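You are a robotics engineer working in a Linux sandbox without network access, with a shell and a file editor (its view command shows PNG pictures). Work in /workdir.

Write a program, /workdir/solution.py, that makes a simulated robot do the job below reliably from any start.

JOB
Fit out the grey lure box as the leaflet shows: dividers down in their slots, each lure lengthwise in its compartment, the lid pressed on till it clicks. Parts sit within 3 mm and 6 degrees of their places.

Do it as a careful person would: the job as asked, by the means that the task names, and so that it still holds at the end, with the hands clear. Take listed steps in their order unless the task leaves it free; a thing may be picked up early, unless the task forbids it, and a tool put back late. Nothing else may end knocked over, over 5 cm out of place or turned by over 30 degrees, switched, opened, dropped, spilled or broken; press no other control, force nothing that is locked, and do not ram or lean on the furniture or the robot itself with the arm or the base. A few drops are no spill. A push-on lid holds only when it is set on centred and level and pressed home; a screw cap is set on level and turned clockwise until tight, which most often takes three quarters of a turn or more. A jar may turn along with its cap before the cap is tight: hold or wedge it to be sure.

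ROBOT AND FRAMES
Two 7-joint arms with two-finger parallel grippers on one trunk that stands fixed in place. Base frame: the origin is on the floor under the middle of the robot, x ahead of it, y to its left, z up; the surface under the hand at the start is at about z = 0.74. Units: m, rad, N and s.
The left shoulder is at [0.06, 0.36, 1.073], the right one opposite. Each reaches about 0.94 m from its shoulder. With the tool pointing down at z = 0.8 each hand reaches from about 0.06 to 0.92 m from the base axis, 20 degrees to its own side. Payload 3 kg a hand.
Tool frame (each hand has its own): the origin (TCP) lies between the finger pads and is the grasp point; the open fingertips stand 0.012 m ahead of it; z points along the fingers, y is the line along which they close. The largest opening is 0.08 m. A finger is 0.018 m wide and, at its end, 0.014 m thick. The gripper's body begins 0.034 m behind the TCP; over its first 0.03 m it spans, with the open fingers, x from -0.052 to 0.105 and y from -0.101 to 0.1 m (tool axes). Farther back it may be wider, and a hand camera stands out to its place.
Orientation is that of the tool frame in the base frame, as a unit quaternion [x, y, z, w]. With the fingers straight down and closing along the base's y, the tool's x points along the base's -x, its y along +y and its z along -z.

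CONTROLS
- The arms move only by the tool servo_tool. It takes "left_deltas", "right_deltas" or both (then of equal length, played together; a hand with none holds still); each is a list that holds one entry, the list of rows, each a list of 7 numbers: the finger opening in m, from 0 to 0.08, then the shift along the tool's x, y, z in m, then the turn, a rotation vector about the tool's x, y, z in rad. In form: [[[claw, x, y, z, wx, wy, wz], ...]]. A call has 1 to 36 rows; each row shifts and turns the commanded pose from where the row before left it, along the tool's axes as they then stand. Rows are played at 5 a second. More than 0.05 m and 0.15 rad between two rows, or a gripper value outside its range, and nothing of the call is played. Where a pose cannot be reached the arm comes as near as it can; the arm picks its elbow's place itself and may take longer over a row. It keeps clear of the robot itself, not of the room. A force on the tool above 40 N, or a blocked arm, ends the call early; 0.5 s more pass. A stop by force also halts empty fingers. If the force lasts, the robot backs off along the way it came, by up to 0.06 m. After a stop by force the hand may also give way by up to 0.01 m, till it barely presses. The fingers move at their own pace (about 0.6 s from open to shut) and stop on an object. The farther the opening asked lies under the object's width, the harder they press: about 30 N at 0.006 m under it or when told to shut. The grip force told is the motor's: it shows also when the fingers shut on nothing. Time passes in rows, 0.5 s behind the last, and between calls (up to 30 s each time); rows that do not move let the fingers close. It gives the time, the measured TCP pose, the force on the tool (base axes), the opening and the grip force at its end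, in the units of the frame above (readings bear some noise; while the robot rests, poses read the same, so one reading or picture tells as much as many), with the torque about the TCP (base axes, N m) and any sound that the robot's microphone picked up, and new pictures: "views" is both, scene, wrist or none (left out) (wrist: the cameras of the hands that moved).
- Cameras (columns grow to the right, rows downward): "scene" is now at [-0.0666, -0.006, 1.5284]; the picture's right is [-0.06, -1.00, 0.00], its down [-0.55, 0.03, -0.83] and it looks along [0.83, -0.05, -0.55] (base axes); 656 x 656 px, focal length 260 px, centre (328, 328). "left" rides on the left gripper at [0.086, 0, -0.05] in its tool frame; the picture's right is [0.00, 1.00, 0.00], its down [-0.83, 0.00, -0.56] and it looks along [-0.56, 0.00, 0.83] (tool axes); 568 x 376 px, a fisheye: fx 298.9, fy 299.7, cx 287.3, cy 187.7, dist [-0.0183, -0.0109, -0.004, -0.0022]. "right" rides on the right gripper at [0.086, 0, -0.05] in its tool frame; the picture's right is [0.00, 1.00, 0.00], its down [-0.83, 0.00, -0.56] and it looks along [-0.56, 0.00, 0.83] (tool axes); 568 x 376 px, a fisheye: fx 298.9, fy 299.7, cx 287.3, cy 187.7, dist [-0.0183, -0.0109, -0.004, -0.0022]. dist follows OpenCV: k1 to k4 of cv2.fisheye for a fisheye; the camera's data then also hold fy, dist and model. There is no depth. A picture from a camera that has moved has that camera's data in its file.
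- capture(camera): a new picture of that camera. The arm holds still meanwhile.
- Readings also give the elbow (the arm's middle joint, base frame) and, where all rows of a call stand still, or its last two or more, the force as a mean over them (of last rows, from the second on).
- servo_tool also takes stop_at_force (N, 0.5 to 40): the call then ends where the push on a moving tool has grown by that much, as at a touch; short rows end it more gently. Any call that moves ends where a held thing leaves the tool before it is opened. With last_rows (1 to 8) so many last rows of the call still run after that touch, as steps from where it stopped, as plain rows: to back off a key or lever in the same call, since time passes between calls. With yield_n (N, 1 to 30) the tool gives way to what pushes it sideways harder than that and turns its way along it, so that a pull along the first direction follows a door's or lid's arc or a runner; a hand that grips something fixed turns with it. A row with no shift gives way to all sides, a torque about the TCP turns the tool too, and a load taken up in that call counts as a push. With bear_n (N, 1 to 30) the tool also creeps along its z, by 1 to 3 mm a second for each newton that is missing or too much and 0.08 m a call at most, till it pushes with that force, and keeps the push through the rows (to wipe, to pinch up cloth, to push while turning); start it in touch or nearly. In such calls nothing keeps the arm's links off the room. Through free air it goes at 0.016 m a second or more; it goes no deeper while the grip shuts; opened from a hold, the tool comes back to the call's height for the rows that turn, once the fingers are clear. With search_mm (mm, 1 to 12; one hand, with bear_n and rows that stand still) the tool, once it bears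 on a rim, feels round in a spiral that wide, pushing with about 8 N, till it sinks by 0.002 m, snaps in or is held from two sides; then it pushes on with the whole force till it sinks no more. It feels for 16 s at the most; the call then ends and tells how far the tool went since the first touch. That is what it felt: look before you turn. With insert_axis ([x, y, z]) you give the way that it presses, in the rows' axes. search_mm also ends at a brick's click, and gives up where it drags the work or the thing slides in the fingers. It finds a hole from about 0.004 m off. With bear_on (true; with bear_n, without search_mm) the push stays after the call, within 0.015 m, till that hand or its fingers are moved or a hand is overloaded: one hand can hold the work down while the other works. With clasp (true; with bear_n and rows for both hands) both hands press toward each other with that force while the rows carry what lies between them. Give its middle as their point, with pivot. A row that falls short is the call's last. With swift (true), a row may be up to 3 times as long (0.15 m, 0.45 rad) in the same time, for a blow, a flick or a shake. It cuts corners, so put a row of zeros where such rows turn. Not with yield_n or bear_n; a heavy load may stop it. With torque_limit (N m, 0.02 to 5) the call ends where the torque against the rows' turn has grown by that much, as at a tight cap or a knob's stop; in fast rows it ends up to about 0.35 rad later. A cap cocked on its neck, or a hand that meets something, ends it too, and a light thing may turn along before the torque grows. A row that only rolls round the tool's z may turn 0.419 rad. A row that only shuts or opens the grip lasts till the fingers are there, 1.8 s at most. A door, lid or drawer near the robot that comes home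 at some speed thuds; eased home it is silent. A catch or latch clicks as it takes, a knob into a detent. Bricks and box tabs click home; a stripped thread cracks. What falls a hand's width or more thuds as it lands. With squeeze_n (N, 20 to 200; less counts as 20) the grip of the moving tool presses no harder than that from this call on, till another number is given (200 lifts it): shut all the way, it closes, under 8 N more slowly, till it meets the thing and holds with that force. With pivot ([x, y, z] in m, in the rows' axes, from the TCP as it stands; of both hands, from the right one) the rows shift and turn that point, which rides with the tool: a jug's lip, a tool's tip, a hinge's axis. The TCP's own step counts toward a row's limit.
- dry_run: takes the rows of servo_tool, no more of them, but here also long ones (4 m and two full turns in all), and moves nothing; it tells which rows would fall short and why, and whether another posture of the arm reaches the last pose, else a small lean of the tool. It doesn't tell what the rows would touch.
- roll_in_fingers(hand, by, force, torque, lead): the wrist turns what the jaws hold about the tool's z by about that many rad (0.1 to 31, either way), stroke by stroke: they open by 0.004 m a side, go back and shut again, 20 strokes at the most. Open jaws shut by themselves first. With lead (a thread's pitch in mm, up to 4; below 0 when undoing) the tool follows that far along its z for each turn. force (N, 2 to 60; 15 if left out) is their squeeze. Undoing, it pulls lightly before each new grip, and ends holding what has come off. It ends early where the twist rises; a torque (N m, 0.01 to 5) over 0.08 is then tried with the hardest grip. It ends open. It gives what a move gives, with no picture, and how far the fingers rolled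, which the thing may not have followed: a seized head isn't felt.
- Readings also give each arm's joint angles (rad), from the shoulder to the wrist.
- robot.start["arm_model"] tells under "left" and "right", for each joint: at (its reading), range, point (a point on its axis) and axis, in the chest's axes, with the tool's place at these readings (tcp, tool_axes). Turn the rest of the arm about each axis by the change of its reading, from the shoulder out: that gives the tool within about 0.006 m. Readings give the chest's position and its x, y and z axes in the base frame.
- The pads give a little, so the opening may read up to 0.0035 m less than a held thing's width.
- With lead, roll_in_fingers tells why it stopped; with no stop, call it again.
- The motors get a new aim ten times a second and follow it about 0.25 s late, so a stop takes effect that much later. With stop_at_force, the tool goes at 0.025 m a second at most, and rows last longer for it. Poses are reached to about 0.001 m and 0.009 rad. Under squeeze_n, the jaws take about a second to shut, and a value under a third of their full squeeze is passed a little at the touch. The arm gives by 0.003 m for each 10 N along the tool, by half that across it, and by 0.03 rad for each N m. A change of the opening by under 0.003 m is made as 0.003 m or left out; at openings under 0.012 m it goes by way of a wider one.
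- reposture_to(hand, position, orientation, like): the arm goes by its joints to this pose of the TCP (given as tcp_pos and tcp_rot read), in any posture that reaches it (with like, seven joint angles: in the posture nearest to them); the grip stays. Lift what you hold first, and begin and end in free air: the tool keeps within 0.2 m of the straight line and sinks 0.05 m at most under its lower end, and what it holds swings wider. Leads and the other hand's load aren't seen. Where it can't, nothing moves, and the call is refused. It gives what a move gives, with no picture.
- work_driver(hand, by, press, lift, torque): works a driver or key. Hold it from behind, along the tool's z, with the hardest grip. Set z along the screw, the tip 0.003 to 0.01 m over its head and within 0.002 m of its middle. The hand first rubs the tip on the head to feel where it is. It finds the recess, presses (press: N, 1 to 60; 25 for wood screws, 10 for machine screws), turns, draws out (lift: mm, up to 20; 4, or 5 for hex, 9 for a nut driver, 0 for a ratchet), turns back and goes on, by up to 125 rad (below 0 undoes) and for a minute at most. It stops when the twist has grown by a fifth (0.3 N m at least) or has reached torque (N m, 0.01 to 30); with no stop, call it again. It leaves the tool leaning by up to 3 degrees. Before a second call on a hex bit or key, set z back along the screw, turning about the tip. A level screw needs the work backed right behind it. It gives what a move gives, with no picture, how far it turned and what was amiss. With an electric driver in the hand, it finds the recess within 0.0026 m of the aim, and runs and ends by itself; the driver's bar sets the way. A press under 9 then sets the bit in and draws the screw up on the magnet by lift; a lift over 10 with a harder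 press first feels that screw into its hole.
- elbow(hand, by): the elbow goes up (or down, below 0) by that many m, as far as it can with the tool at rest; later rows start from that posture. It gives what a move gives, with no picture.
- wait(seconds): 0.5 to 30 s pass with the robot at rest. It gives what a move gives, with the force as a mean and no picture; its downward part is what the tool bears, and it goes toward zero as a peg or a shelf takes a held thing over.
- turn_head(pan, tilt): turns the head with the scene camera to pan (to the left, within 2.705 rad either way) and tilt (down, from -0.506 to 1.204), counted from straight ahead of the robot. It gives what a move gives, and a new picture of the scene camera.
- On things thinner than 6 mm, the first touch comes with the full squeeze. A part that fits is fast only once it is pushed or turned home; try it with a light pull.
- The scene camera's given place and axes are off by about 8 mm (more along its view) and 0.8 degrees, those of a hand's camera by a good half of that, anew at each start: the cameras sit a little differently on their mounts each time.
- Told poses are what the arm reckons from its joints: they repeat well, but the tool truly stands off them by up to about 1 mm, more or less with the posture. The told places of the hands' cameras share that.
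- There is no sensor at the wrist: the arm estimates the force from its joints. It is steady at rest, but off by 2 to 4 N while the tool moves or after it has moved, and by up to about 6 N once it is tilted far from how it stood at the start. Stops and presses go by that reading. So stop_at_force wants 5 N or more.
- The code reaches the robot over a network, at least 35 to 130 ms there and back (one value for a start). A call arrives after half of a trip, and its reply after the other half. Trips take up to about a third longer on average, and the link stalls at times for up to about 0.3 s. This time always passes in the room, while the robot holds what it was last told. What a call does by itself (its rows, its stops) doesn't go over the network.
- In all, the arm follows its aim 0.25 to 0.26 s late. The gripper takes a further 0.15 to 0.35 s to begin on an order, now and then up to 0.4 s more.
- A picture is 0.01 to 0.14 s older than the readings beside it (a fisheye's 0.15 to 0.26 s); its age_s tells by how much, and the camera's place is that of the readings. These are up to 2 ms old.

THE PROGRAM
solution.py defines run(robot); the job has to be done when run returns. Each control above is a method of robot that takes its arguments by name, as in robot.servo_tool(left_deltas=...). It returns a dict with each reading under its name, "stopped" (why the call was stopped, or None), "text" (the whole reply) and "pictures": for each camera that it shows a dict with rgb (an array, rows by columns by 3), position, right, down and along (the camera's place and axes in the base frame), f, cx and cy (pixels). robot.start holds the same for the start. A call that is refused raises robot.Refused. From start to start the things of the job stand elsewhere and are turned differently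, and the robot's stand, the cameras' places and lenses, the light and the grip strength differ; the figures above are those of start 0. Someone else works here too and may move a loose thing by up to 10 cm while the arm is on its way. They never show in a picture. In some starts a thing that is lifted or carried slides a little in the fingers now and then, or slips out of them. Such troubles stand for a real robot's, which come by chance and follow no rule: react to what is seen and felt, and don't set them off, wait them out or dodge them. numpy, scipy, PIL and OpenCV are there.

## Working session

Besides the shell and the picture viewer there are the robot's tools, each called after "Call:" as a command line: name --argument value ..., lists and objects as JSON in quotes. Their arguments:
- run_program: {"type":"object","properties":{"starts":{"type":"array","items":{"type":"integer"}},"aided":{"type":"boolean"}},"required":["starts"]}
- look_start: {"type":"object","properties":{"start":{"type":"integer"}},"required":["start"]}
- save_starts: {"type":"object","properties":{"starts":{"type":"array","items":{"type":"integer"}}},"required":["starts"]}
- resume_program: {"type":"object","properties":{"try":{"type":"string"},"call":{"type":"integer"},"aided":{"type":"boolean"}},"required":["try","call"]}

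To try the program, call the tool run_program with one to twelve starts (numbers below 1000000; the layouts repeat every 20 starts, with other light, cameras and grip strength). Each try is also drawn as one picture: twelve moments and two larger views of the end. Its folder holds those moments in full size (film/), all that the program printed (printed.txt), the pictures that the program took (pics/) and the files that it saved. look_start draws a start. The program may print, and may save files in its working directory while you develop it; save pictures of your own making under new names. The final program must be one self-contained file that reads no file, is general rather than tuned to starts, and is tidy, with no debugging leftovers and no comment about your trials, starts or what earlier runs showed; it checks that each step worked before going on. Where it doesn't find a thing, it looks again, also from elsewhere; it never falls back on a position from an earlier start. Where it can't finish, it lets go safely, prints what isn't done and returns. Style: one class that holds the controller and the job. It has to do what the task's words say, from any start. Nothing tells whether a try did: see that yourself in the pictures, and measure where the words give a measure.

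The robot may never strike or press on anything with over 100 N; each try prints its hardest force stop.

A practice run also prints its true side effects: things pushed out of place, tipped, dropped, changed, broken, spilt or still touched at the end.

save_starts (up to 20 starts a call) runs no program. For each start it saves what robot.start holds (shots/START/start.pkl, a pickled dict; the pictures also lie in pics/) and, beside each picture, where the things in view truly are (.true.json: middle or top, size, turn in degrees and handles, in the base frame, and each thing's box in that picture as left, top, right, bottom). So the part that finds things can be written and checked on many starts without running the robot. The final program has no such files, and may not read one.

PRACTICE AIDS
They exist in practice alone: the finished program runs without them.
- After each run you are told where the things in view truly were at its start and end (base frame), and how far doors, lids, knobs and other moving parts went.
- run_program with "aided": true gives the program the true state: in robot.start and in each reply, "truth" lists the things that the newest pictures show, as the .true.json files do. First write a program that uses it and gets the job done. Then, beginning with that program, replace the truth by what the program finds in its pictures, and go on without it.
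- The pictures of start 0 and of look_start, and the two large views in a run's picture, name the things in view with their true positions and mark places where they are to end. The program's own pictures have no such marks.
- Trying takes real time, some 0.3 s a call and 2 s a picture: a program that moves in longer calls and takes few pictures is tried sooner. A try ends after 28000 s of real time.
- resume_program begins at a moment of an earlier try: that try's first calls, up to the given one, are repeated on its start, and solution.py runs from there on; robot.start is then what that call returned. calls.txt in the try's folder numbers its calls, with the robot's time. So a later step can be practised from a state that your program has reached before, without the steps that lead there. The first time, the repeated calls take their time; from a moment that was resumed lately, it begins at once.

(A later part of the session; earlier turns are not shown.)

```bash
cd /workdir && cat src/d_pic.py
```

```text
    # ------------------------------------------------------------------ pictures

    def told_mount(self, hand):
        """The camera's place and rotation vector in the tool frame, as the robot tells them."""
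        picture, pose = self.reading["pictures"][hand], self.pose(hand)
        axes = self.axes(pose).T @ np.array([picture[key] for key in ("right", "down", "along")]).T
        return np.r_[self.to_tool(pose, picture["position"]), Rotation.from_matrix(axes).as_rotvec()]

    def look(self):
        """Takes a picture with the working hand, which must be at rest."""
        picture = self.robot.capture(camera=self.hand)["pictures"][self.hand]
        rgb = cv2.GaussianBlur(np.asarray(picture["rgb"], np.float32), (0, 0), 0.6)
        view = SimpleNamespace(hand=self.hand, lens=picture, pose=self.pose(), gap=self.gap(),
                               rgb=rgb * self.balance.get(self.hand, np.float32(1)), maps={})
        view.open = self.open_field(view)
        return view

    def open_field(self, view):
        """The mask of the pixels that neither the lens's edge nor a finger hides."""
        rows, columns = view.rgb.shape[:2]
        mask = np.zeros((rows, columns), np.float32)
        cv2.circle(mask, (int(view.lens["cx"]), int(view.lens["cy"])), int(view.lens["f"]), 1, -1)
        mask[:3] = mask[-8:] = mask[:, :3] = mask[:, -3:] = 0
        pad = self.grid([-10, 10], [0, 17], [-7, 10])
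        shank = np.r_[self.grid([-10, 10], [9, 17], [-6]), self.grid([-12, 12], [25, 40], [-34])]
        for side in (1, -1):
            for block in (pad, shank):
                points = (block * MM + [0, view.gap / 2, 0]) * [1, side, 1]
                pixels = self.project(view, self.from_tool(view.pose, points))
                cv2.fillConvexPoly(mask, cv2.convexHull(np.rint(pixels).astype(np.int32)), 0)
        return mask

    def to_camera(self, view, points, mount=None):
        mount = self.mount[view.hand] if mount is None else mount
        return (self.to_tool(view.pose, points) - mount[:3]) @ cv2.Rodrigues(mount[3:])[0]

    def project(self, view, points, mount=None):
        """The pixels at which the fisheye shows points of the base frame."""
        seen, lens = self.to_camera(view, points, mount), view.lens
        radius = np.maximum(np.hypot(seen[..., 0], seen[..., 1]), 1e-9)
        angle = np.minimum(np.arctan2(radius, seen[..., 2]), 1.4)
        scale = angle * np.polyval([*lens["dist"][::-1], 1], angle ** 2) / radius
        return seen[..., :2] * scale[..., None] * [lens["f"], lens["fy"]] + [lens["cx"], lens["cy"]]

    @staticmethod
    def sample(image, pixels):
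        spots = np.ascontiguousarray(pixels.reshape(len(pixels), -1, 2), np.float32)
        values = cv2.remap(image, spots, None, cv2.INTER_LINEAR, borderMode=cv2.BORDER_REPLICATE)
        return values.reshape(pixels.shape[:-1] + image.shape[2:])

    def colour_map(self, view, name):
        """Per pixel: how much it is of a paint, how warm it is, or the log of its blue."""
        if name not in view.maps:
            red, blue, top = view.rgb[..., 0], view.rgb[..., 2], view.rgb.max(-1)
            if name == "warmth":
                result = (red - blue) / (red + blue + 10)
            elif name == "rim":
                result = np.log(blue + 8)
            elif name == "black":
                usual = np.median(top[view.open > 0])
                warmth = np.clip(self.colour_map(view, "warmth"), 0, 0.15)
                colour = np.clip((top - view.rgb.min(-1)) / (top + 10) - 0.25, 0, 0.3)
                result = np.clip(np.log((usual + 8) / (top + 8)) - 4 * warmth - 4 * colour + 0.2, -0.5, 2)
            else:
                hue, spread, least, full = self.PAINTS[name]
                off = self.wrap(cv2.cvtColor(view.rgb, cv2.COLOR_RGB2HSV)[..., 0] - hue, 360)
                saturation = (top - view.rgb.min(-1)) / (top + 8)
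                result = np.clip((saturation - least) / (full - least), 0, 1) * np.exp(-(off / spread) ** 4)
            view.maps[name] = result.astype(np.float32)
        return view.maps[name]

    def plan_view(self, view, frame, size, step):
        """A level grid of points about a frame, with their pixels and whether they are in sight."""
        xs, ys = (np.arange(-side / 2, side / 2, step) for side in size)
        points = self.place(frame, self.grid(xs, ys, [0])).reshape(len(xs), len(ys), 3)
        pixels = self.project(view, points)
        return points, pixels, self.sample(view.open, pixels) > 0.5

    # ------------------------------------------------------------------ fitting edges

    def cross_lines(self, view, points, ahead, outside):
        """The pixels of points on edges, and the edges' normals in the picture towards outside."""
        pixels = self.project(view, points)
        along = self.project(view, ahead) - pixels
        normals = along[:, ::-1] * [1, -1] / np.maximum(np.linalg.norm(along, axis=1), 1e-9)[:, None]
        flip = np.sign(((self.project(view, outside) - pixels) * normals).sum(1))
        return pixels, normals * flip[:, None]

    def slopes(self, image, pixels, normals, reach, span):
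        """The slope of an image across each edge, every quarter pixel, averaged along the edge."""
        offsets = np.arange(-reach - 3, reach + 3.01, 0.25)[:, None, None]
        sweep = np.linspace(-span, span, 5)[:, None] * (normals[:, None, None, ::-1] * [1, -1])
        spots = pixels[:, None, None] + offsets * normals[:, None, None] + sweep
        return 4 * gaussian_filter1d(self.sample(image, spots).mean(2), 2.5, axis=1, order=1)[:, 12:-12]

    def strongest(self, view, score, least, points, pixels, normals, in_sight=None):
        """Picks the best peak across each edge and keeps the edges that have a clear one."""
        best = np.clip(score.argmax(1), 1, score.shape[1] - 2)
        before, peak, after = (score[np.arange(len(best)), best + step] for step in (-1, 0, 1))
        fine = np.clip((before - after) / np.minimum(2 * (before - 2 * peak + after), -1e-9), -1, 1)
        offset = (best + fine - (score.shape[1] - 1) / 2) / 4
        if in_sight is None:
            in_sight = self.sample(view.open, pixels[None])[0] > 0.5
        keep = in_sight & (peak > least) & (peak >= np.maximum(before, after))
        return SimpleNamespace(view=view, points=points[keep], normals=normals[keep],
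                               pixels=(pixels + normals * offset[:, None])[keep], tried=in_sight.sum())

    def misfit(self, edges, points, mount=None):
        return ((self.project(edges.view, points, mount) - edges.pixels) * edges.normals).sum(1)

    @staticmethod
    def solve(misfit, guess, prior, spread, noise):
        """Robust least squares; a value with no spread stays at its prior."""
        spread = np.asarray(spread, float)
        free = spread > 0

        def values(steps):
            result = np.array(prior, float)
            result[free] += steps * spread[free]
            return result

        def cost(steps):
            errors = misfit(values(steps)) / noise
            return np.r_[np.sign(errors) * np.sqrt(np.log1p(errors ** 2)), steps]

        return values(least_squares(cost, (guess - prior)[free] / spread[free], max_nfev=12).x)

    # ------------------------------------------------------------------ cameras

    def finger_marks(self, gap):
        """Points on the dark pads' edges in the tool frame, with the ways along and across them."""
        marks = ([((9, 10.2, z), (0, 0, 1), (0, 1, 0)) for z in (-2, 1, 4, 6)]
                 + [((9, y, 8.5), (0, 1, 0), (0, 0, 1)) for y in (4, 6, 8)]
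                 + [((x, 10, -6.2), (1, 0, 0), (0, 0, -1)) for x in (-5, -1, 3, 6)])
        marks = np.array(marks) * MM
        marks[:, 0, 1] += gap / 2
        return np.r_[marks, marks * [1, -1, 1]].transpose(1, 0, 2)

    def finger_edges(self, view, reach):
        points, along, across = self.finger_marks(view.gap)
        pixels, normals = self.cross_lines(
            view, *(self.from_tool(view.pose, p) for p in (points, points + along, points + across)))
        score = self.slopes(view.rgb.mean(-1), pixels, normals, reach, 2)
        return self.strongest(view, score, 3, points, pixels, normals, np.ones(len(points), bool))

    def place_camera(self, view):
        """Finds where the camera sits from the open fingers, and its white balance from their grey."""
        points, _, across = self.finger_marks(view.gap)
        shifts = self.grid(*[np.arange(-14, 14.1) * MM] * 3)[:, None]
        shade = np.log(view.rgb.mean(-1) + 8)
        light, dark = (self.sample(shade, self.project(view, self.from_tool(view.pose, p - shifts)))
                       for p in (points + across, points - across))
        contrast = np.sqrt(np.maximum(light - dark, 0)).sum(1)
        self.mount[view.hand][:3] += shifts[contrast.argmax(), 0]
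        grey = self.grid([9 * MM], np.array([-1, 1]) * (view.gap / 2 + 12.7 * MM), np.arange(-3, 7) * MM)
        colour = self.sample(view.rgb, self.project(view, self.from_tool(view.pose, grey))[None])[0].mean(0)
        self.balance[view.hand] = colour.mean() / colour

    def refine_camera(self, views, box):
        """Fits the camera's mount to the fingers and to the level rim of the box."""
        hand = views[0].hand
        prior = np.r_[self.mount[hand], np.tile(box, len(views))]
        spread = np.r_[[5 * MM] * 3, [0.6 * DEG] * 3, [20 * MM, 20 * MM, 2 * MM, 5 * DEG] * len(views)]
        state = prior
        for reach in (8, 4, 2, 2):
            rims = [self.rim_edges(view, pose, reach) for view, pose in zip(views, state[6:].reshape(-1, 4))]
            fingers = [self.finger_edges(view, reach) for view in views]

            def misfit(values):
                return np.concatenate(
                    [self.misfit(edges, self.place(pose, edges.points), values[:6])
                     for edges, pose in zip(rims, values[6:].reshape(-1, 4))]
                    + [self.misfit(edges, self.from_tool(edges.view.pose, edges.points), values[:6])
                       for edges in fingers])

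            state = self.solve(misfit, state, prior, spread, reach / 5)
            self.mount[hand] = state[:6].copy()

    # ------------------------------------------------------------------ seeing the box

    def rim_edges(self, view, box, reach):
        """Finds the tops of the box's walls, which show as light bands."""
        lengthwise = self.grid([-self.RIM_X, -self.RIB_X, self.RIB_X, self.RIM_X],
                               np.outer([-1, 1], [12, 23, 46, 56, 69, 82, 95]).ravel() * MM, [0])
        ends = self.grid(np.add.outer([-44.5, 0, 44.5], [-12, -4, 4, 12]).ravel() * MM,
                         [-self.RIM_Y, self.RIM_Y], [0])
        points = np.r_[lengthwise, ends]
        across = np.repeat([[1, 0, 0], [0, 1, 0]], [len(lengthwise), len(ends)], axis=0)
        half = across * np.where(np.abs(points[:, :1]) == self.RIB_X, 1.25 * MM, 1.0 * MM)
        pixels, normals = self.cross_lines(
            view, *(self.place(box, p) for p in (points, points + half[:, [1, 0, 2]], points + half)))
        rise, fall = (side * self.slopes(self.colour_map(view, "rim"),
                                         self.project(view, self.place(box, points - side * half)),
                                         normals, reach, 4) for side in (1, -1))
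        score = rise + fall + 2 * np.sqrt(np.maximum(rise, 0) * np.maximum(fall, 0))
        in_sight = self.sample(view.open, pixels[None])[0] > 0.5
        in_sight[len(lengthwise):] &= in_sight[len(lengthwise):].sum() >= 8
        return self.strongest(view, score, 0.05, points, pixels, normals, in_sight)

    def fit_box(self, view, guess):
        """The box's pose near a guess, or None where the picture doesn't bear it out."""
        box = guess
        for reach in (14, 6, 3, 2):
            edges = self.rim_edges(view, box, reach)
            box = self.solve(lambda pose: self.misfit(edges, self.place(pose, edges.points)),
                             box, guess, [10 * MM, 10 * MM, 2 * MM, 5 * DEG], reach / 5)
        good = np.abs(self.misfit(edges, self.place(box, edges.points))) < 1
        ends = np.abs(edges.points[:, 1]) == self.RIM_Y
        return box if good[ends].sum() >= 4 and good.sum() > max(0.55 * edges.tried, 15) else None

    def shows_dividers(self, view):
        """Tells whether a divider shows in its slot: a sign that the box has not been moved."""
        face = self.grid([-12, 0, 12], [0], [0, 5, 10]) * MM
        faces = np.array([self.place(self.slot_pose(slot), face) for slot in self.SLOTS])
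        paint = self.sample(self.colour_map(view, "orange") * view.open, self.project(view, faces))
        return paint.mean(1).max() > 0.1

    def spot_box(self, view):
        """Searches a whole picture for a grey patch on the board that fits the box's rim."""
        step = 3 * MM
        frame = np.array([0.6, 0, self.RIM - self.BOX[2] / 2, 0])
        points, pixels, in_sight = self.plan_view(view, frame, (0.8, 1.2), step)
        warmth = np.clip(self.sample(self.colour_map(view, "warmth"), pixels), 0, 0.1)
        warmth = np.where(in_sight, warmth, 0.05).astype(np.float32)
        span = np.arange(-55, 56) * step
        window = self.grid(span, span, [0]).reshape(len(span), len(span), 3)
        turns, scores = np.arange(-90, 90, 4) * DEG, []
        for turn in turns:
            inner, gap, outer = (self.covers(np.array([0, 0, 0, turn]), self.BOX, window, margin * MM)
                                 for margin in (0, 12, 30))
            ring = outer & ~gap
            scores.append(cv2.filter2D(warmth, -1, (ring / ring.sum() - inner / inner.sum()).astype(np.float32)))
        scores = np.array(scores)
        for _ in range(3):
            turn, row, column = np.unravel_index(scores.argmax(), scores.shape)
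            guess = np.r_[points[row, column, :2], self.RIM, turns[turn]]
            for nudge in self.grid([0, -1, 1], [0, -1, 1], [0]) * 12 * MM:
                box = self.fit_box(view, guess + np.r_[nudge, 0])
                if box is not None:
                    return box
            scores[:, np.linalg.norm(points[..., :2] - guess[:2], axis=-1) < 0.05] = -1
        return None

    def spot_board(self, view):
        """The pose of the board's top: the rectangle that holds most of the colour round the box."""
        step, fits = 2 * MM, []
        for turn in np.arange(-12, 12.1) * DEG:
            frame = np.r_[self.box[:2], self.TABLE + self.BOARD[2], self.box[3] + turn]
            points, pixels, in_sight = self.plan_view(view, frame, self.BOARD[:2] + 0.35, step)
            warmth = self.sample(self.colour_map(view, "warmth"), pixels)
            ring = self.covers(self.box, self.BOX, points, 0.03) & ~self.covers(self.box, self.BOX, points, 0.015)
            alike = np.abs(warmth / np.median(warmth[ring]) - 1) < 0.6
            score = cv2.blur(np.where(alike, 1.0, -1.0) * in_sight, np.rint(self.BOARD[1::-1] / step).astype(int),
                             borderType=cv2.BORDER_CONSTANT)
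            fits.append((score.max(), np.r_[points.reshape(-1, 3)[score.argmax()], frame[3]]))
        return max(fits, key=lambda fit: fit[0])[1]

    # ------------------------------------------------------------------ seeing the loose parts

    def outline(self, view, part, pose):
        """Points of a part that lie on its outline in the picture, with their pixels and normals."""
        seen = self.to_camera(view, self.place(pose, part.points))
        flat = (seen[:, :2] / np.maximum(seen[:, 2:], 1e-3)).astype(np.float32)
        hull = cv2.convexHull(flat, returnPoints=False)[:, 0]
        hull = np.r_[hull, hull[0]]
        run = np.r_[0, np.cumsum(np.linalg.norm(np.diff(flat[hull], axis=0), axis=1))]
        marks = (np.arange(72) + 0.5) / 72 * run[-1]
        points, ahead = (np.stack([np.interp(at, run, axis) for axis in part.points[hull].T], 1)
                         for at in (marks, marks + run[-1] / 500))
        shown = points[:, 2] > part.hidden
        points, ahead = points[shown], ahead[shown]
        return (points, *self.cross_lines(view, *(self.place(pose, p) for p in (points, ahead, points * 1.1))))

    def contrast(self, view, part, pose, width):
        """How much more of the part's paint lies just inside its outline than just outside."""
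        _, pixels, normals = self.outline(view, part, pose)
        in_sight = self.sample(view.open, pixels[None])[0] > 0.5
        steps = np.array([-1, -0.5, 0.5, 1])[:, None, None] * width
        paint = self.sample(self.colour_map(view, part.paint), pixels + steps * normals)
        return np.clip(paint[:2].mean(0) - paint[2:].mean(0), -0.3, 0.8)[in_sight].sum() / max(in_sight.sum(), 24)

    def fit_part(self, view, part, guess, spread=(15 * MM, 15 * MM, 0, 20 * DEG)):
        """Fits a part's outline near a guess; gives the pose and the share of the outline that fits."""
        pose = guess
        for reach in (10, 6, 3, 3):
            points, pixels, normals = self.outline(view, part, pose)
            score = -self.slopes(self.colour_map(view, part.paint), pixels, normals, reach, 1)
            edges = self.strongest(view, score, 0.05, points, pixels, normals)
            pose = self.solve(lambda value: self.misfit(edges, self.place(value, edges.points)),
                              pose, guess, spread, reach / 4)
        errors = self.misfit(edges, self.place(pose, edges.points))
        return pose, np.exp(-(errors / 1.5) ** 2).sum() / max(edges.tried, 24)

    def spot_parts(self, view, part, ground, size, field):
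        """The poses of all such parts on a level rectangle and in a mask of pixels, surest first."""
        step = 1.5 * MM
        points, pixels, _ = self.plan_view(view, ground + [0, 0, part.middle, 0], size, step)
        mask = self.sample(self.colour_map(view, part.paint) * field, pixels) > 0.5
        mask = cv2.morphologyEx(mask.astype(np.uint8), cv2.MORPH_CLOSE, np.ones((3, 3), np.uint8))
        count, labels, stats, _ = cv2.connectedComponentsWithStats(mask)
        found = []
        for label in range(1, count):
            if not 0.25 * np.prod(part.size[:2]) < stats[label, cv2.CC_STAT_AREA] * step ** 2 < 0.004:
                continue
            middle = points[labels == label].mean(0)
            guesses = [np.r_[middle, turn] for turn in np.arange(-90, 90, 12) * DEG]
            guess = max(guesses, key=lambda pose: self.contrast(view, part, pose, 5))
            pose, share = max((self.fit_part(view, part, guess + [0, 0, 0, turn]) for turn in (0, np.pi)),
                              key=lambda fit: fit[1])
            contrast = self.contrast(view, part, pose, 4)
            if share > part.least_share and contrast > 0.3 and share + contrast > part.least_score:
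                found.append((share + contrast, pose))
        return [pose for _, pose in sorted(found, key=lambda fit: -fit[0])]

    def loose_parts(self, view, name):
        """The poses of the parts of that name which are seen on the board round the box."""
        part = self.parts[name]
        edges = self.grid(*(np.linspace(-half, half, 9) for half in self.BOX[:2] / 2),
                          [0, -self.BOX[2]])
        box = np.rint(self.project(view, self.place(self.box, edges))).astype(np.int32)
        field = cv2.fillConvexPoly(view.open.copy(), cv2.convexHull(box), 0)
        found = self.spot_parts(view, part, self.board, self.BOARD[:2] + 0.04, field)
        if name == "lid":
            found = [pose for pose in found if self.covers(self.board, self.BOARD, pose[:3], -0.02)]
            if self.over_box("lid", 0.05):
                rim = self.box - [0, 0, self.LID_SKIRT / 2, 0]
                found += self.spot_parts(view, part, rim, self.BOX[:2], view.open)
        if name == "black" and "lid" in self.seen:
            found = [pose for pose in found
                     if not self.covers(self.seen["lid"], self.HANDLE, pose[:3], 0.01)]
        if name in self.LURES:
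            found = [self.fit_part(view, part, pose + [0, 0, self.LID[2], 0])[0]
                     if self.on_lid(pose) else pose for pose in found]
        return found

    def stray_divider(self, view, spot):
        """The pose and size, seen from above, of a divider that is neither racked nor in its slot.

        Its longer side lies along x, and the rounded corners of its foot at -y.
        """
        field = view.open.copy()
        for pose in self.loose_parts(view, "divider") + [*map(self.slot_pose, self.filled)]:
            pixels = self.project(view, self.place(pose, self.corners(self.DIVIDER + 4 * MM)))
            cv2.fillConvexPoly(field, cv2.convexHull(np.rint(pixels).astype(np.int32)), 0)
        step, height = 0.4 * MM, self.board[2] + self.DIVIDER[1]
        points, pixels, _ = self.plan_view(view, np.r_[spot[:2], height, 0], (0.3, 0.4), step)
        mask = self.sample(self.colour_map(view, "orange") * field, pixels) > 0.3
        mask = cv2.morphologyEx(mask.astype(np.uint8), cv2.MORPH_OPEN, np.ones((5, 5), np.uint8))
        _, labels, stats, _ = cv2.connectedComponentsWithStats(mask)
        areas = np.r_[0, stats[1:, cv2.CC_STAT_AREA]] * step ** 2
        if areas.max() < 100 * MM ** 2:
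            return None
        patch = points[labels == areas.argmax()]
        middle, size, turn = cv2.minAreaRect((patch[:, :2] / MM).astype(np.float32))
        pose = np.r_[np.array(middle) * MM, height, (turn + 90 * (size[0] < size[1])) * DEG]
        x, y = self.local(pose, patch)[:, :2].T
        sharpness = [sum((side * x + end * y).max() for side in (1, -1)) for end in (1, -1)]
        pose[3] += np.pi * np.argmax(sharpness)
        return pose, np.sort(size)[::-1] * MM

    def packed_lure(self, view, name):
        """The pose of a lure in its compartment, or None if it isn't there."""
        part, goal = self.parts[name], self.goal_of(name)
        if name == "black":
            return self.packed_black_lure(view, part, goal)
        floor = goal - [0, 0, part.middle, 0]
        found = self.spot_parts(view, part, floor, (part.size[0] + 0.03, 0.05), view.open)
        return found[0] if found else None

    def is_belly_up(self, view, name, pose):
        """Tells whether a lure shows its pale belly on top."""
        size = self.parts[name].size
        top = self.grid(np.linspace(-0.1, 0.2, 7) * size[0], np.arange(-3, 4) * MM, [size[2] / 2])
        pixels = self.project(view, self.place(pose, top))[None]
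        return name != "black" and self.sample(self.colour_map(view, name), pixels).mean() < 0.4

    def packed_black_lure(self, view, part, goal):
        """It hardly shows among the shadows, so it is found by its eye and then by any edges."""
        points, pixels, _ = self.plan_view(view, goal + [0, 0, self.CRANKBAIT_EYE[2], 0], (0.064, 0.036), 0.5 * MM)
        paint = cv2.GaussianBlur(self.sample(self.colour_map(view, "eye") * view.rgb[..., 1], pixels), (0, 0), 3)
        if paint.max() < 15:
            return None
        eye = points.reshape(-1, 3)[paint.argmax()]
        heading = goal[3] + np.pi * (self.local(goal, eye)[0] < 0)
        poses = [np.r_[self.place(np.r_[eye, yaw], -self.CRANKBAIT_EYE), yaw]
                 for yaw in heading + np.arange(-30, 31, 2) * DEG]
        shifts = self.grid(np.arange(-1.5, 1.6, 0.5), np.arange(-2, 6.1, 0.5), [0]) * MM
        return self.trace_part(view, part, poses, shifts)

    def trace_part(self, view, part, poses, shifts):
        """Of these poses and shifts, the pose whose outline follows light or dark edges best."""
        shade = np.log(view.rgb.max(-1) + 8)
        slope = np.dstack([cv2.Sobel(shade, cv2.CV_32F, *order) / 8 for order in ((1, 0), (0, 1))])
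        fits = []
        for pose in poses:
            points, _, normals = self.outline(view, part, pose)
            slopes = self.sample(slope, self.project(view, self.place(pose, points + shifts[:, None])))
            across, along = (np.abs((slopes * way).sum(-1)) for way in (normals, normals[:, ::-1] * [1, -1]))
            score = np.tanh(np.maximum(across - along, 0) / 0.05).mean(1)
            fits.append((score.max(), np.r_[self.place(pose, shifts[score.argmax()]), pose[3]]))
        return max(fits, key=lambda fit: fit[0])[1]

    def divider_foot(self, view, depth):
        """The middle of the held divider's lower edge in the tool frame, from its rounded corner."""
        xs, ys = np.arange(-10, 10, 0.1) * MM, np.arange(-4, 4.1, 0.2) * MM
        corner = self.grid(xs + self.DIVIDER_CORNER, ys, [depth]).reshape(len(xs), len(ys), 3)
        colour = self.sample(view.rgb, self.project(view, self.from_tool(view.pose, corner)))
        paint = np.maximum(colour[..., 0] - colour[..., 2], 0)
        end = gaussian_filter1d(paint.max(1), 5, order=1).argmin()
        across = (paint[max(end - 40, 0):end + 1] ** 2).sum(0)
        return np.array([xs[end], across @ ys / max(across.sum(), 1e-6), depth])
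```

```bash
cd /workdir && cat src/e_find.py src/f_stray.py src/g_job.py
```

```text
    # ------------------------------------------------------------------ looking for things

    def look_at(self, spot, height, back, pitch=0.0):
        """Takes a picture from so high over a spot and so far towards the robot."""
        pose = np.array([0, 0, 0, 0, pitch, 0])
        pose[:3] = spot[:3] + [-back, 0, height] - self.from_tool(pose, self.mount[self.hand][:3])
        self.go(self.within_reach(pose))
        return self.look()

    def look_into_box(self, spot):
        """Looks steeply down at a spot in the box, and notes where the box is."""
        view = self.look_at(self.at_height(self.RIM, spot), 0.12, 0.03, 12 * DEG)
        self.see_box(view)
        return view

    def see_box(self, view):
        box = self.fit_box(view, self.at_height(self.RIM, self.box))
        if box is None:
            raise RuntimeError("the box is not where it was last seen")
        self.box = box

    def find_box(self):
        """Finds the box from high up; gives that picture. On first use it calibrates the camera."""
        self.opening[self.hand] = 0.08
        spots = [] if self.box is None else [self.box[:2]]
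        for spot in spots + [(0.48, 0.05), (0.58, -0.1), (0.58, 0.2), (0.4, -0.15), (0.4, 0.25)]:
            view = self.look_at(np.r_[spot, self.RIM], 0.29, 0.15)
            fresh = self.hand not in self.balance
            if fresh:
                self.place_camera(view)
                view = self.look()
            box = self.spot_box(view)
            if box is not None:
                break
        else:
            raise RuntimeError("the box is not in sight")
        self.box = box
        if self.hand not in self.calibrated:
            views = [self.look_at(box, 0.15, 0.07, 12 * DEG), self.look_at(box, 0.13, 0.14, -12 * DEG),
                     self.look_at(box, 0.29, 0.14)]
            self.refine_camera(views, box)
            self.calibrated.add(self.hand)
            view = views[-1]
            self.see_box(view)
        return view

    def note_parts(self, view, spot, radius):
        """Notes where a picture shows the lid and the loose lures, so far round a spot."""
        for name in ["lid", *self.LURES]:
            for pose in self.loose_parts(view, name)[:1]:
                if np.linalg.norm((pose - spot)[:2]) < radius:
                    self.seen[name] = pose

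    def look_closely(self, name):
        """Looks steeply down at the place where a loose part was last seen; gives its pose or None."""
        for _ in range(3):
            spot = self.seen[name]
            self.use(spot)
            view = self.look_at(spot, 0.17, 0.06, 8 * DEG)
            self.note_parts(view, spot, 0.18)
            found = self.loose_parts(view, name)
            if not found:
                return None
            self.seen[name] = min(found, key=lambda pose: np.linalg.norm((pose - spot)[:2]))
            if np.linalg.norm((self.seen[name] - spot)[:2]) < 0.05:
                return self.seen[name]
        return None

    def find(self, name):
        """Looks for a loose part where it was last seen, then from higher up all over the board.

        A part that is nowhere on the board is next looked for at the box.
        """
        if name in self.seen and self.look_closely(name) is not None:
            return self.seen[name]
        for spot in self.place(self.board, self.grid([0, 0.1], [0, -0.22, 0.22], [0])):
            self.use(spot)
            for pose in self.loose_parts(self.look_at(spot, 0.28, 0.12), name)[:2]:
                self.seen[name] = pose
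                if self.look_closely(name) is not None:
                    return self.seen[name]
        self.seen[name] = self.box.copy()
        raise RuntimeError(f"no loose {name} is in sight")

    # ------------------------------------------------------------------ a divider that has fallen
    # It is first laid flat in a free place. From there one hand takes it by its edges and holds it
    # up, and the other takes it by its faces as it would from the rack.

    def find_stray(self):
        """Looks for a fallen divider round where it was last seen; gives its pose and size or None."""
        spot = self.at_height(self.board[2], self.seen["divider"])
        for height, back in ((0.24, 0.05), (0.14, 0.02), (0.14, 0.02)):
            self.use(spot)
            view = self.look_at(spot, height, back, 12 * DEG)
            self.note_parts(view, spot, 0.15)
            stray = self.stray_divider(view, spot)
            if stray is None:
                return None
            spot = self.seen["divider"] = stray[0]
        return stray

    def edge_grip(self, pose, size):
        """Where the fingertips have room to grip a fallen divider, and how wide it is there."""
        corners = self.place(pose, self.corners(np.r_[size, 0]))
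        racked = [place for place in self.rack if self.covers(place, self.RACK_PLACE, pose[:3], 8 * MM)]
        spot, floor = pose[:3], self.board[2]
        if self.covers(self.box, self.BOX, spot):
            x, y, _ = self.local(self.box, spot)
            channel = np.clip(np.round(x / self.CHANNEL), -1, 1) * self.CHANNEL
            spot = self.place(self.box, [channel + np.clip(x - channel, -5 * MM, 5 * MM), y, 0])
            yaws, floor = [self.box[3]], self.box[2] - self.BOX_DEPTH
        elif racked:
            pitch = self.RACK_PLACE[1]
            beside = (spot[1] - racked[0][1]) % pitch
            spot = spot + [0, np.clip(beside, 19 * MM, pitch - 19 * MM) - beside, 0]
            yaws, floor = [self.board[3] + np.pi / 2], floor + self.RACK_PLACE[2] + 3 * MM
        else:
            yaws = [pose[3] + np.pi / 2, pose[3]]
        grips = []
        for yaw in yaws:
            grip = np.r_[spot[:2], floor + self.FINGERTIP, self.easy_yaw(yaw), 0, 0]
            width = np.ptp(self.to_tool(grip, corners)[:, 1])
            tips = self.grid([-0.01, 0, 0.01], np.linspace(-1, 1, 9) * (width / 2 + 0.022), [0])
            grips.append((self.blocked("divider", self.from_tool(grip, tips)), grip, width))
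        return min(grips, key=lambda grip: grip[0])[1:]

    def free_place(self, start):
        """A place on the board where a hand can lay a divider down and grip it from any side."""
        span = np.linspace(-0.042, 0.042, 7)
        room = self.grid(span, span, [0])
        places = self.place(self.board, self.grid(np.arange(-0.1, 0.04, 0.01), np.arange(-0.33, 0.34, 0.01), [0]))
        places = [place for place in places if not self.blocked("divider", place + room)]
        if not places:
            raise RuntimeError("there is no free place for the fallen divider")
        return min(places, key=lambda place: min(self.stretch(hand, start, place) for hand in self.SIDE)
                   + 0.3 * np.linalg.norm(place[:2] - start[:2]))

    def take_stray(self, pose, size):
        """Takes a fallen divider on; gives how far its foot lies ahead of the TCP once it is held."""
        if self.OTHER[self.hand] not in self.calibrated:
            self.change_to(self.OTHER[self.hand])
            return None
        place = self.free_place(pose)
        self.use(pose, place)
        grip, width = self.edge_grip(pose, size)
        flat = (np.abs(size - self.DIVIDER[[0, 2]]).max() < 2.5 * MM
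                and grip[2] == self.board[2] + self.FINGERTIP)
        self.opening[self.hand] = width + 12 * MM
        for height in (self.CLEAR + 0.02, self.CLEAR):
            self.go(self.at_height(height, grip))
        self.touch_down(grip, 0.5 * MM)
        self.set_fingers(0)
        self.taken_from[self.hand] = self.pose()
        if not self.holding() or self.gap() > width + 3 * MM:
            raise RuntimeError("the fingers missed the fallen divider")
        self.carry("divider", self.at_height(self.CLEAR + 0.025))
        if flat and abs(self.wrap(grip[3] - pose[3] - np.pi / 2)) < 5 * DEG:
            return self.hand_over()
        # Turned so far, a divider whose foot pointed the wrong way is next gripped the right way.
        down = np.r_[place[:2], self.board[2] + self.FINGERTIP + 2 * MM, -135 * DEG * self.SIDE[self.hand], 0, 0]
        self.carry("divider", self.at_height(self.pose()[2], down))
        self.move(down, 15 * MM, stop_at_force=5)
        self.release()
        self.seen["divider"] = np.r_[place, 0]
        self.rise(self.pose()[2] + 8 * MM)
        self.go(np.r_[self.from_tool(self.pose(), [0, 0.02, 0]), self.pose()[3:]])
        self.rise(self.CLEAR + 0.02)
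        return None

    def hand_over(self):
        """Passes a divider, held by its edges with its foot to the camera, to the other hand's faces."""
        giver, taker, side = self.hand, self.OTHER[self.hand], self.SIDE[self.hand]
        part = self.parts["divider"]
        offer = np.r_[self.place(self.box, [0, 0.1 * side, 0.12]), -90 * DEG * side, -75 * DEG, 0]
        self.carry("divider", np.r_[self.pose()[:2], offer[2:4], 0, 0])
        self.carry("divider", offer)
        middle = self.from_tool(self.pose(), [0, 0, self.FINGERTIP - 1 * MM])
        take = np.r_[middle, 0, 0, 37 * DEG * side]
        take[:3] = self.from_tool(take, [0, 0, -part.grip[2]])
        ahead = np.r_[self.from_tool(take, [0, 0, -0.06]), take[3:]]
        self.hand = taker
        self.opening[taker] = 26 * MM
        self.go(ahead - [0, 0.1 * side, 0, 0, 0, 0])
        for _ in range(2):
            self.go(ahead)
        if self.move(take, 10 * MM, stop_at_force=8):
            raise RuntimeError("the hands met in passing the divider")
        self.set_fingers(0)
        if not part.gaps[0] < self.gap() < part.gaps[1]:
            self.set_fingers(26 * MM)
            self.go(ahead)
            raise RuntimeError("the fingers missed the divider in the other hand")
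        self.taken_from[taker] = self.grasp_pose(part, self.rack[0])
        self.hand = giver
        self.release()
        self.go(np.r_[self.from_tool(offer, [0, 0, -0.08]), offer[3:]])
        self.go(np.r_[offer[0], offer[1] + 0.2 * side, offer[2] + 0.05, offer[3], 0, 0])
        self.park()
        self.hand = taker
        self.carry("divider", np.r_[take[:3], 0, 0, 0])
        return part.grip[2] + self.DIVIDER[2] / 2

    # ------------------------------------------------------------------ the steps of the job
    # Each step tells whether it has seen its work done; if not, it is called again.

    def survey(self):
        """Moves both hands out of the way and finds the box, the board and the parts."""
        for hand in ("right", "left"):
            self.hand = hand
            self.park()
        view = self.find_box()
        self.box_home = self.box
        self.board = self.spot_board(view)
        self.rack = sorted(self.loose_parts(view, "divider"),
                           key=lambda pose: np.linalg.norm((pose - self.box)[:2]))
        self.note_parts(view, self.board, 0.5)
        return True

    def divider_is_down(self, slot):
        self.use(self.slot_pose(slot))
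        view = self.look_into_box(self.slot_pose(slot) + [0, 0.045 * self.SIDE[self.hand], 0, 0])
        goal = self.slot_pose(slot)
        pose, share = self.fit_part(view, self.parts["divider"], goal, (0, 0, 10 * MM, 0))
        if share > 0.3 and abs(pose[2] - goal[2]) < 3 * MM:
            self.filled.add(slot)
            self.divider_out = False
        return slot in self.filled

    def set_divider(self, slot):
        """Takes a divider, steers its foot over a slot and feels it down."""
        if self.divider_out and self.divider_is_down(slot):
            return True
        stray = self.find_stray() if self.divider_out else None
        depth = self.take_from_rack(slot) if stray is None else self.take_stray(*stray)
        if depth is None:
            return False
        height = self.RIM + depth + 10 * MM
        self.carry("divider", self.at_height(max(height, self.pose()[2])))
        self.carry("divider", np.r_[self.slot_pose(slot)[:2], height, self.box[3], 0, 0])
        for nudge in self.grid([0, 1, -1], [0, 0.8, -0.8], [0]) * MM:
            self.steer_divider(slot, nudge, depth, height - 4 * MM)
            seat = self.box[2] - self.BOX_DEPTH + depth
            self.lower(seat - 5 * MM, 6)
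            if seat + 2.5 * MM < self.pose()[2] < seat + self.BOX_DEPTH - 6 * MM:
                self.lower(seat - 5 * MM, 15, 2 * MM)
            if self.pose()[2] < seat + 2.5 * MM:
                self.release()
                self.seen["divider"] = self.slot_pose(slot)
                self.rise()
                return self.divider_is_down(slot)
            self.carry("divider", self.at_height(height))
        raise RuntimeError("the divider does not enter its slot")

    def take_from_rack(self, slot):
        """Grips the divider nearest to the box; gives how far its foot lies ahead of the TCP."""
        if self.rack:
            self.seen["divider"] = self.rack[min(len(self.filled), len(self.rack) - 1)]
        self.divider_out = True
        divider = self.find("divider")
        self.use(divider, self.slot_pose(slot))
        divider = self.pick_up("divider", divider)
        return self.pose()[2] - divider[2] + self.DIVIDER[2] / 2

    def steer_divider(self, slot, nudge, depth, height):
        """Brings the held divider's foot over a slot by what the hand's camera shows of both."""
        for _ in range(3):
            view = self.look()
            self.see_box(view)
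            foot = self.divider_foot(view, depth)
            if abs(foot[0]) > 2.5 * MM:
                raise RuntimeError("the divider slid in the fingers")
            way = (self.slot_pose(slot)[:3] + nudge - self.from_tool(view.pose, foot))[:2]
            self.carry("divider", np.r_[view.pose[:2] + way, height, self.box[3], 0, 0])
            if np.linalg.norm(way) < 1 * MM:
                return

    def look_for_packed(self, name):
        """Looks into a lure's compartment; gives the picture and the lure's pose or None."""
        self.use(self.goal_of(name))
        view = self.look_into_box(self.goal_of(name))
        return view, self.packed_lure(view, name)

    def is_packed(self, name):
        """Looks for a lure in its compartment; unless it shows, sweeps it in and feels for it."""
        if self.look_for_packed(name)[1] is not None:
            return True
        self.sweep(name)
        return self.look_for_packed(name)[1] is not None or self.roll_over(name)

    def pack_lure(self, name):
        """Takes a lure to its compartment and lets it fall from the rim: no grip fits inside."""
        part = self.parts[name]
        if self.over_box(name) and self.is_packed(name):
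            return True
        lure = self.find(name)
        self.use(lure, self.goal_of(name))
        if not self.has_room(name, lure) and self.make_room(name, lure):
            return False
        lure = self.pick_up(name, lure)
        view = self.look()
        way = 1 if np.cos(lure[3] - view.pose[3]) < 0 else -1
        gripped = np.r_[self.to_tool(view.pose, lure[:3]), np.pi * (way > 0)]
        before = self.seat_in_hand(view, part, gripped)
        self.carry(name, self.at_height(max(self.CLEAR, view.pose[2] + 0.03)))
        for pose in self.way_to_compartment(name, self.box[3] + way * np.pi / 2):
            self.carry(name, np.r_[self.from_tool(pose, [-gripped[0], 0, 0]), pose[3:]])
        view = self.look()
        if not self.shows_dividers(view):
            self.see_box(view)
        now = self.seat_in_hand(view, part, before, np.arange(-36, 37, 12) * MM)
        held = (gripped + now - before)[:3] * [1, 0, 1]
        drop = np.r_[self.place(self.goal_of(name), [-part.lead, 0, 0])[:2],
                     self.box[2] + self.FINGERTIP + 2.5 * MM,
                     self.box[3] + way * np.pi / 2, way * 6 * DEG, 0]
        drop[:2] -= (self.axes(drop) @ held)[:2]
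        self.move(drop, 5 * MM, stop_at_force=6)
        self.release()
        self.seen[name] = self.goal_of(name)
        self.rise(self.CLEAR + 0.02)
        return self.is_packed(name)

    def centre_lure(self, name):
        """Slides a packed lure to its place if it lies off it, and rolls it onto its side."""
        view, lure = self.look_for_packed(name)
        goal = self.goal_of(name)
        belly_up = lure is None or self.is_belly_up(view, name, lure)
        higher = None
        if lure is not None:
            turn = self.wrap(goal[3] - lure[3], np.pi)
            if np.linalg.norm((goal - lure)[:2]) > 1.3 * MM or abs(turn) > 3 * DEG:
                higher = self.drag(name, lure, np.r_[goal[:3], lure[3] + turn])
            elif not belly_up:
                return True
        if belly_up or higher is not None and higher > 3.5 * MM:
            self.roll_over(name, belly_up)
        return False

    def close_lid(self):
        """Sets the lid on centred and level, and presses it till it clicks."""
        part = self.parts["lid"]
        handle = self.find("lid")
        self.use(handle, self.box)
        handle = self.pick_up("lid", handle)
        view = self.look()
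        held = self.seat_in_hand(view, part, np.r_[self.to_tool(view.pose, handle[:3]), 0])
        turn = np.pi / 2 * np.sign(view.pose[3] - self.box[3])
        over = np.r_[self.box[:2], self.CLEAR + 0.035, self.box[3] + turn, 0, 0]
        self.carry("lid", self.at_height(over[2]))
        self.carry("lid", np.r_[self.from_tool(over, [0.045, 0, 0]), over[3:]])
        view = self.look()
        self.see_box(view)
        if np.linalg.norm((self.seat_in_hand(view, part, held) - held)[:3]) > 1.5 * MM:
            raise RuntimeError("the lid slid in the fingers")
        shut = self.box[2] + part.middle - self.LID_SKIRT + held[2]
        over = np.r_[self.box[:2], shut + 20 * MM, self.box[3] + turn, 0, 0]
        over[:2] -= (self.axes(over) @ held[:3])[:2]
        for _ in range(2):
            self.carry("lid", over)
        self.lower(shut - 8 * MM, 6, 3 * MM)
        if self.pose()[2] > shut + 5 * MM:
            raise RuntimeError("the lid does not go over the box's rim")
        for force in (25, 35):
            if not self.clicked():
                self.lower(shut - 20 * MM, force, 2 * MM)
        if not self.clicked():
            raise RuntimeError("the lid does not click")
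        self.release()
        return True

    # ------------------------------------------------------------------ the job

    def persist(self, step, *arguments):
        """Repeats a step till it is done. After a trouble it lets go and finds the box anew."""
        for _ in range(self.TRIES):
            try:
                if self.troubled:
                    self.withdraw()
                    view = self.find_box()
                    if self.board is not None:
                        self.note_parts(view, self.board, 0.5)
                    self.troubled = False
                if step(*arguments):
                    return True
            except (RuntimeError, self.robot.Refused) as trouble:
                print("Trouble:", trouble)
                self.troubled = True
        return False

    def work_through(self, stage):
        """Does a stage's steps, then once more those that failed; gives the names of those left."""
        for _ in range(2):
            stage = {title: step for title, step in stage.items() if not self.persist(*step)}
        return list(stage)

    def run(self):
        centring = {f"centring the {name} lure": (self.centre_lure, name) for name in self.LURES}
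        stages = [
            {"finding the box": (self.survey,)},
            {f"divider {number}": (self.set_divider, slot)
             for number, slot in enumerate(self.SLOTS, 1)},
            {f"the {name} lure": (self.pack_lure, name) for name in self.LURES},
            centring,
            {"the lid": (self.close_lid,)},
        ]
        undone = []
        for stage in stages:
            undone += self.work_through(stage) if set(undone) <= set(centring) else stage
        try:
            self.withdraw()
        except (RuntimeError, self.robot.Refused) as trouble:
            undone.append(f"taking the hand clear ({trouble})")
        print("Not done: " + ", ".join(undone) if undone else "The box is fitted out.")


def run(robot):
    LureBoxJob(robot).run()
```

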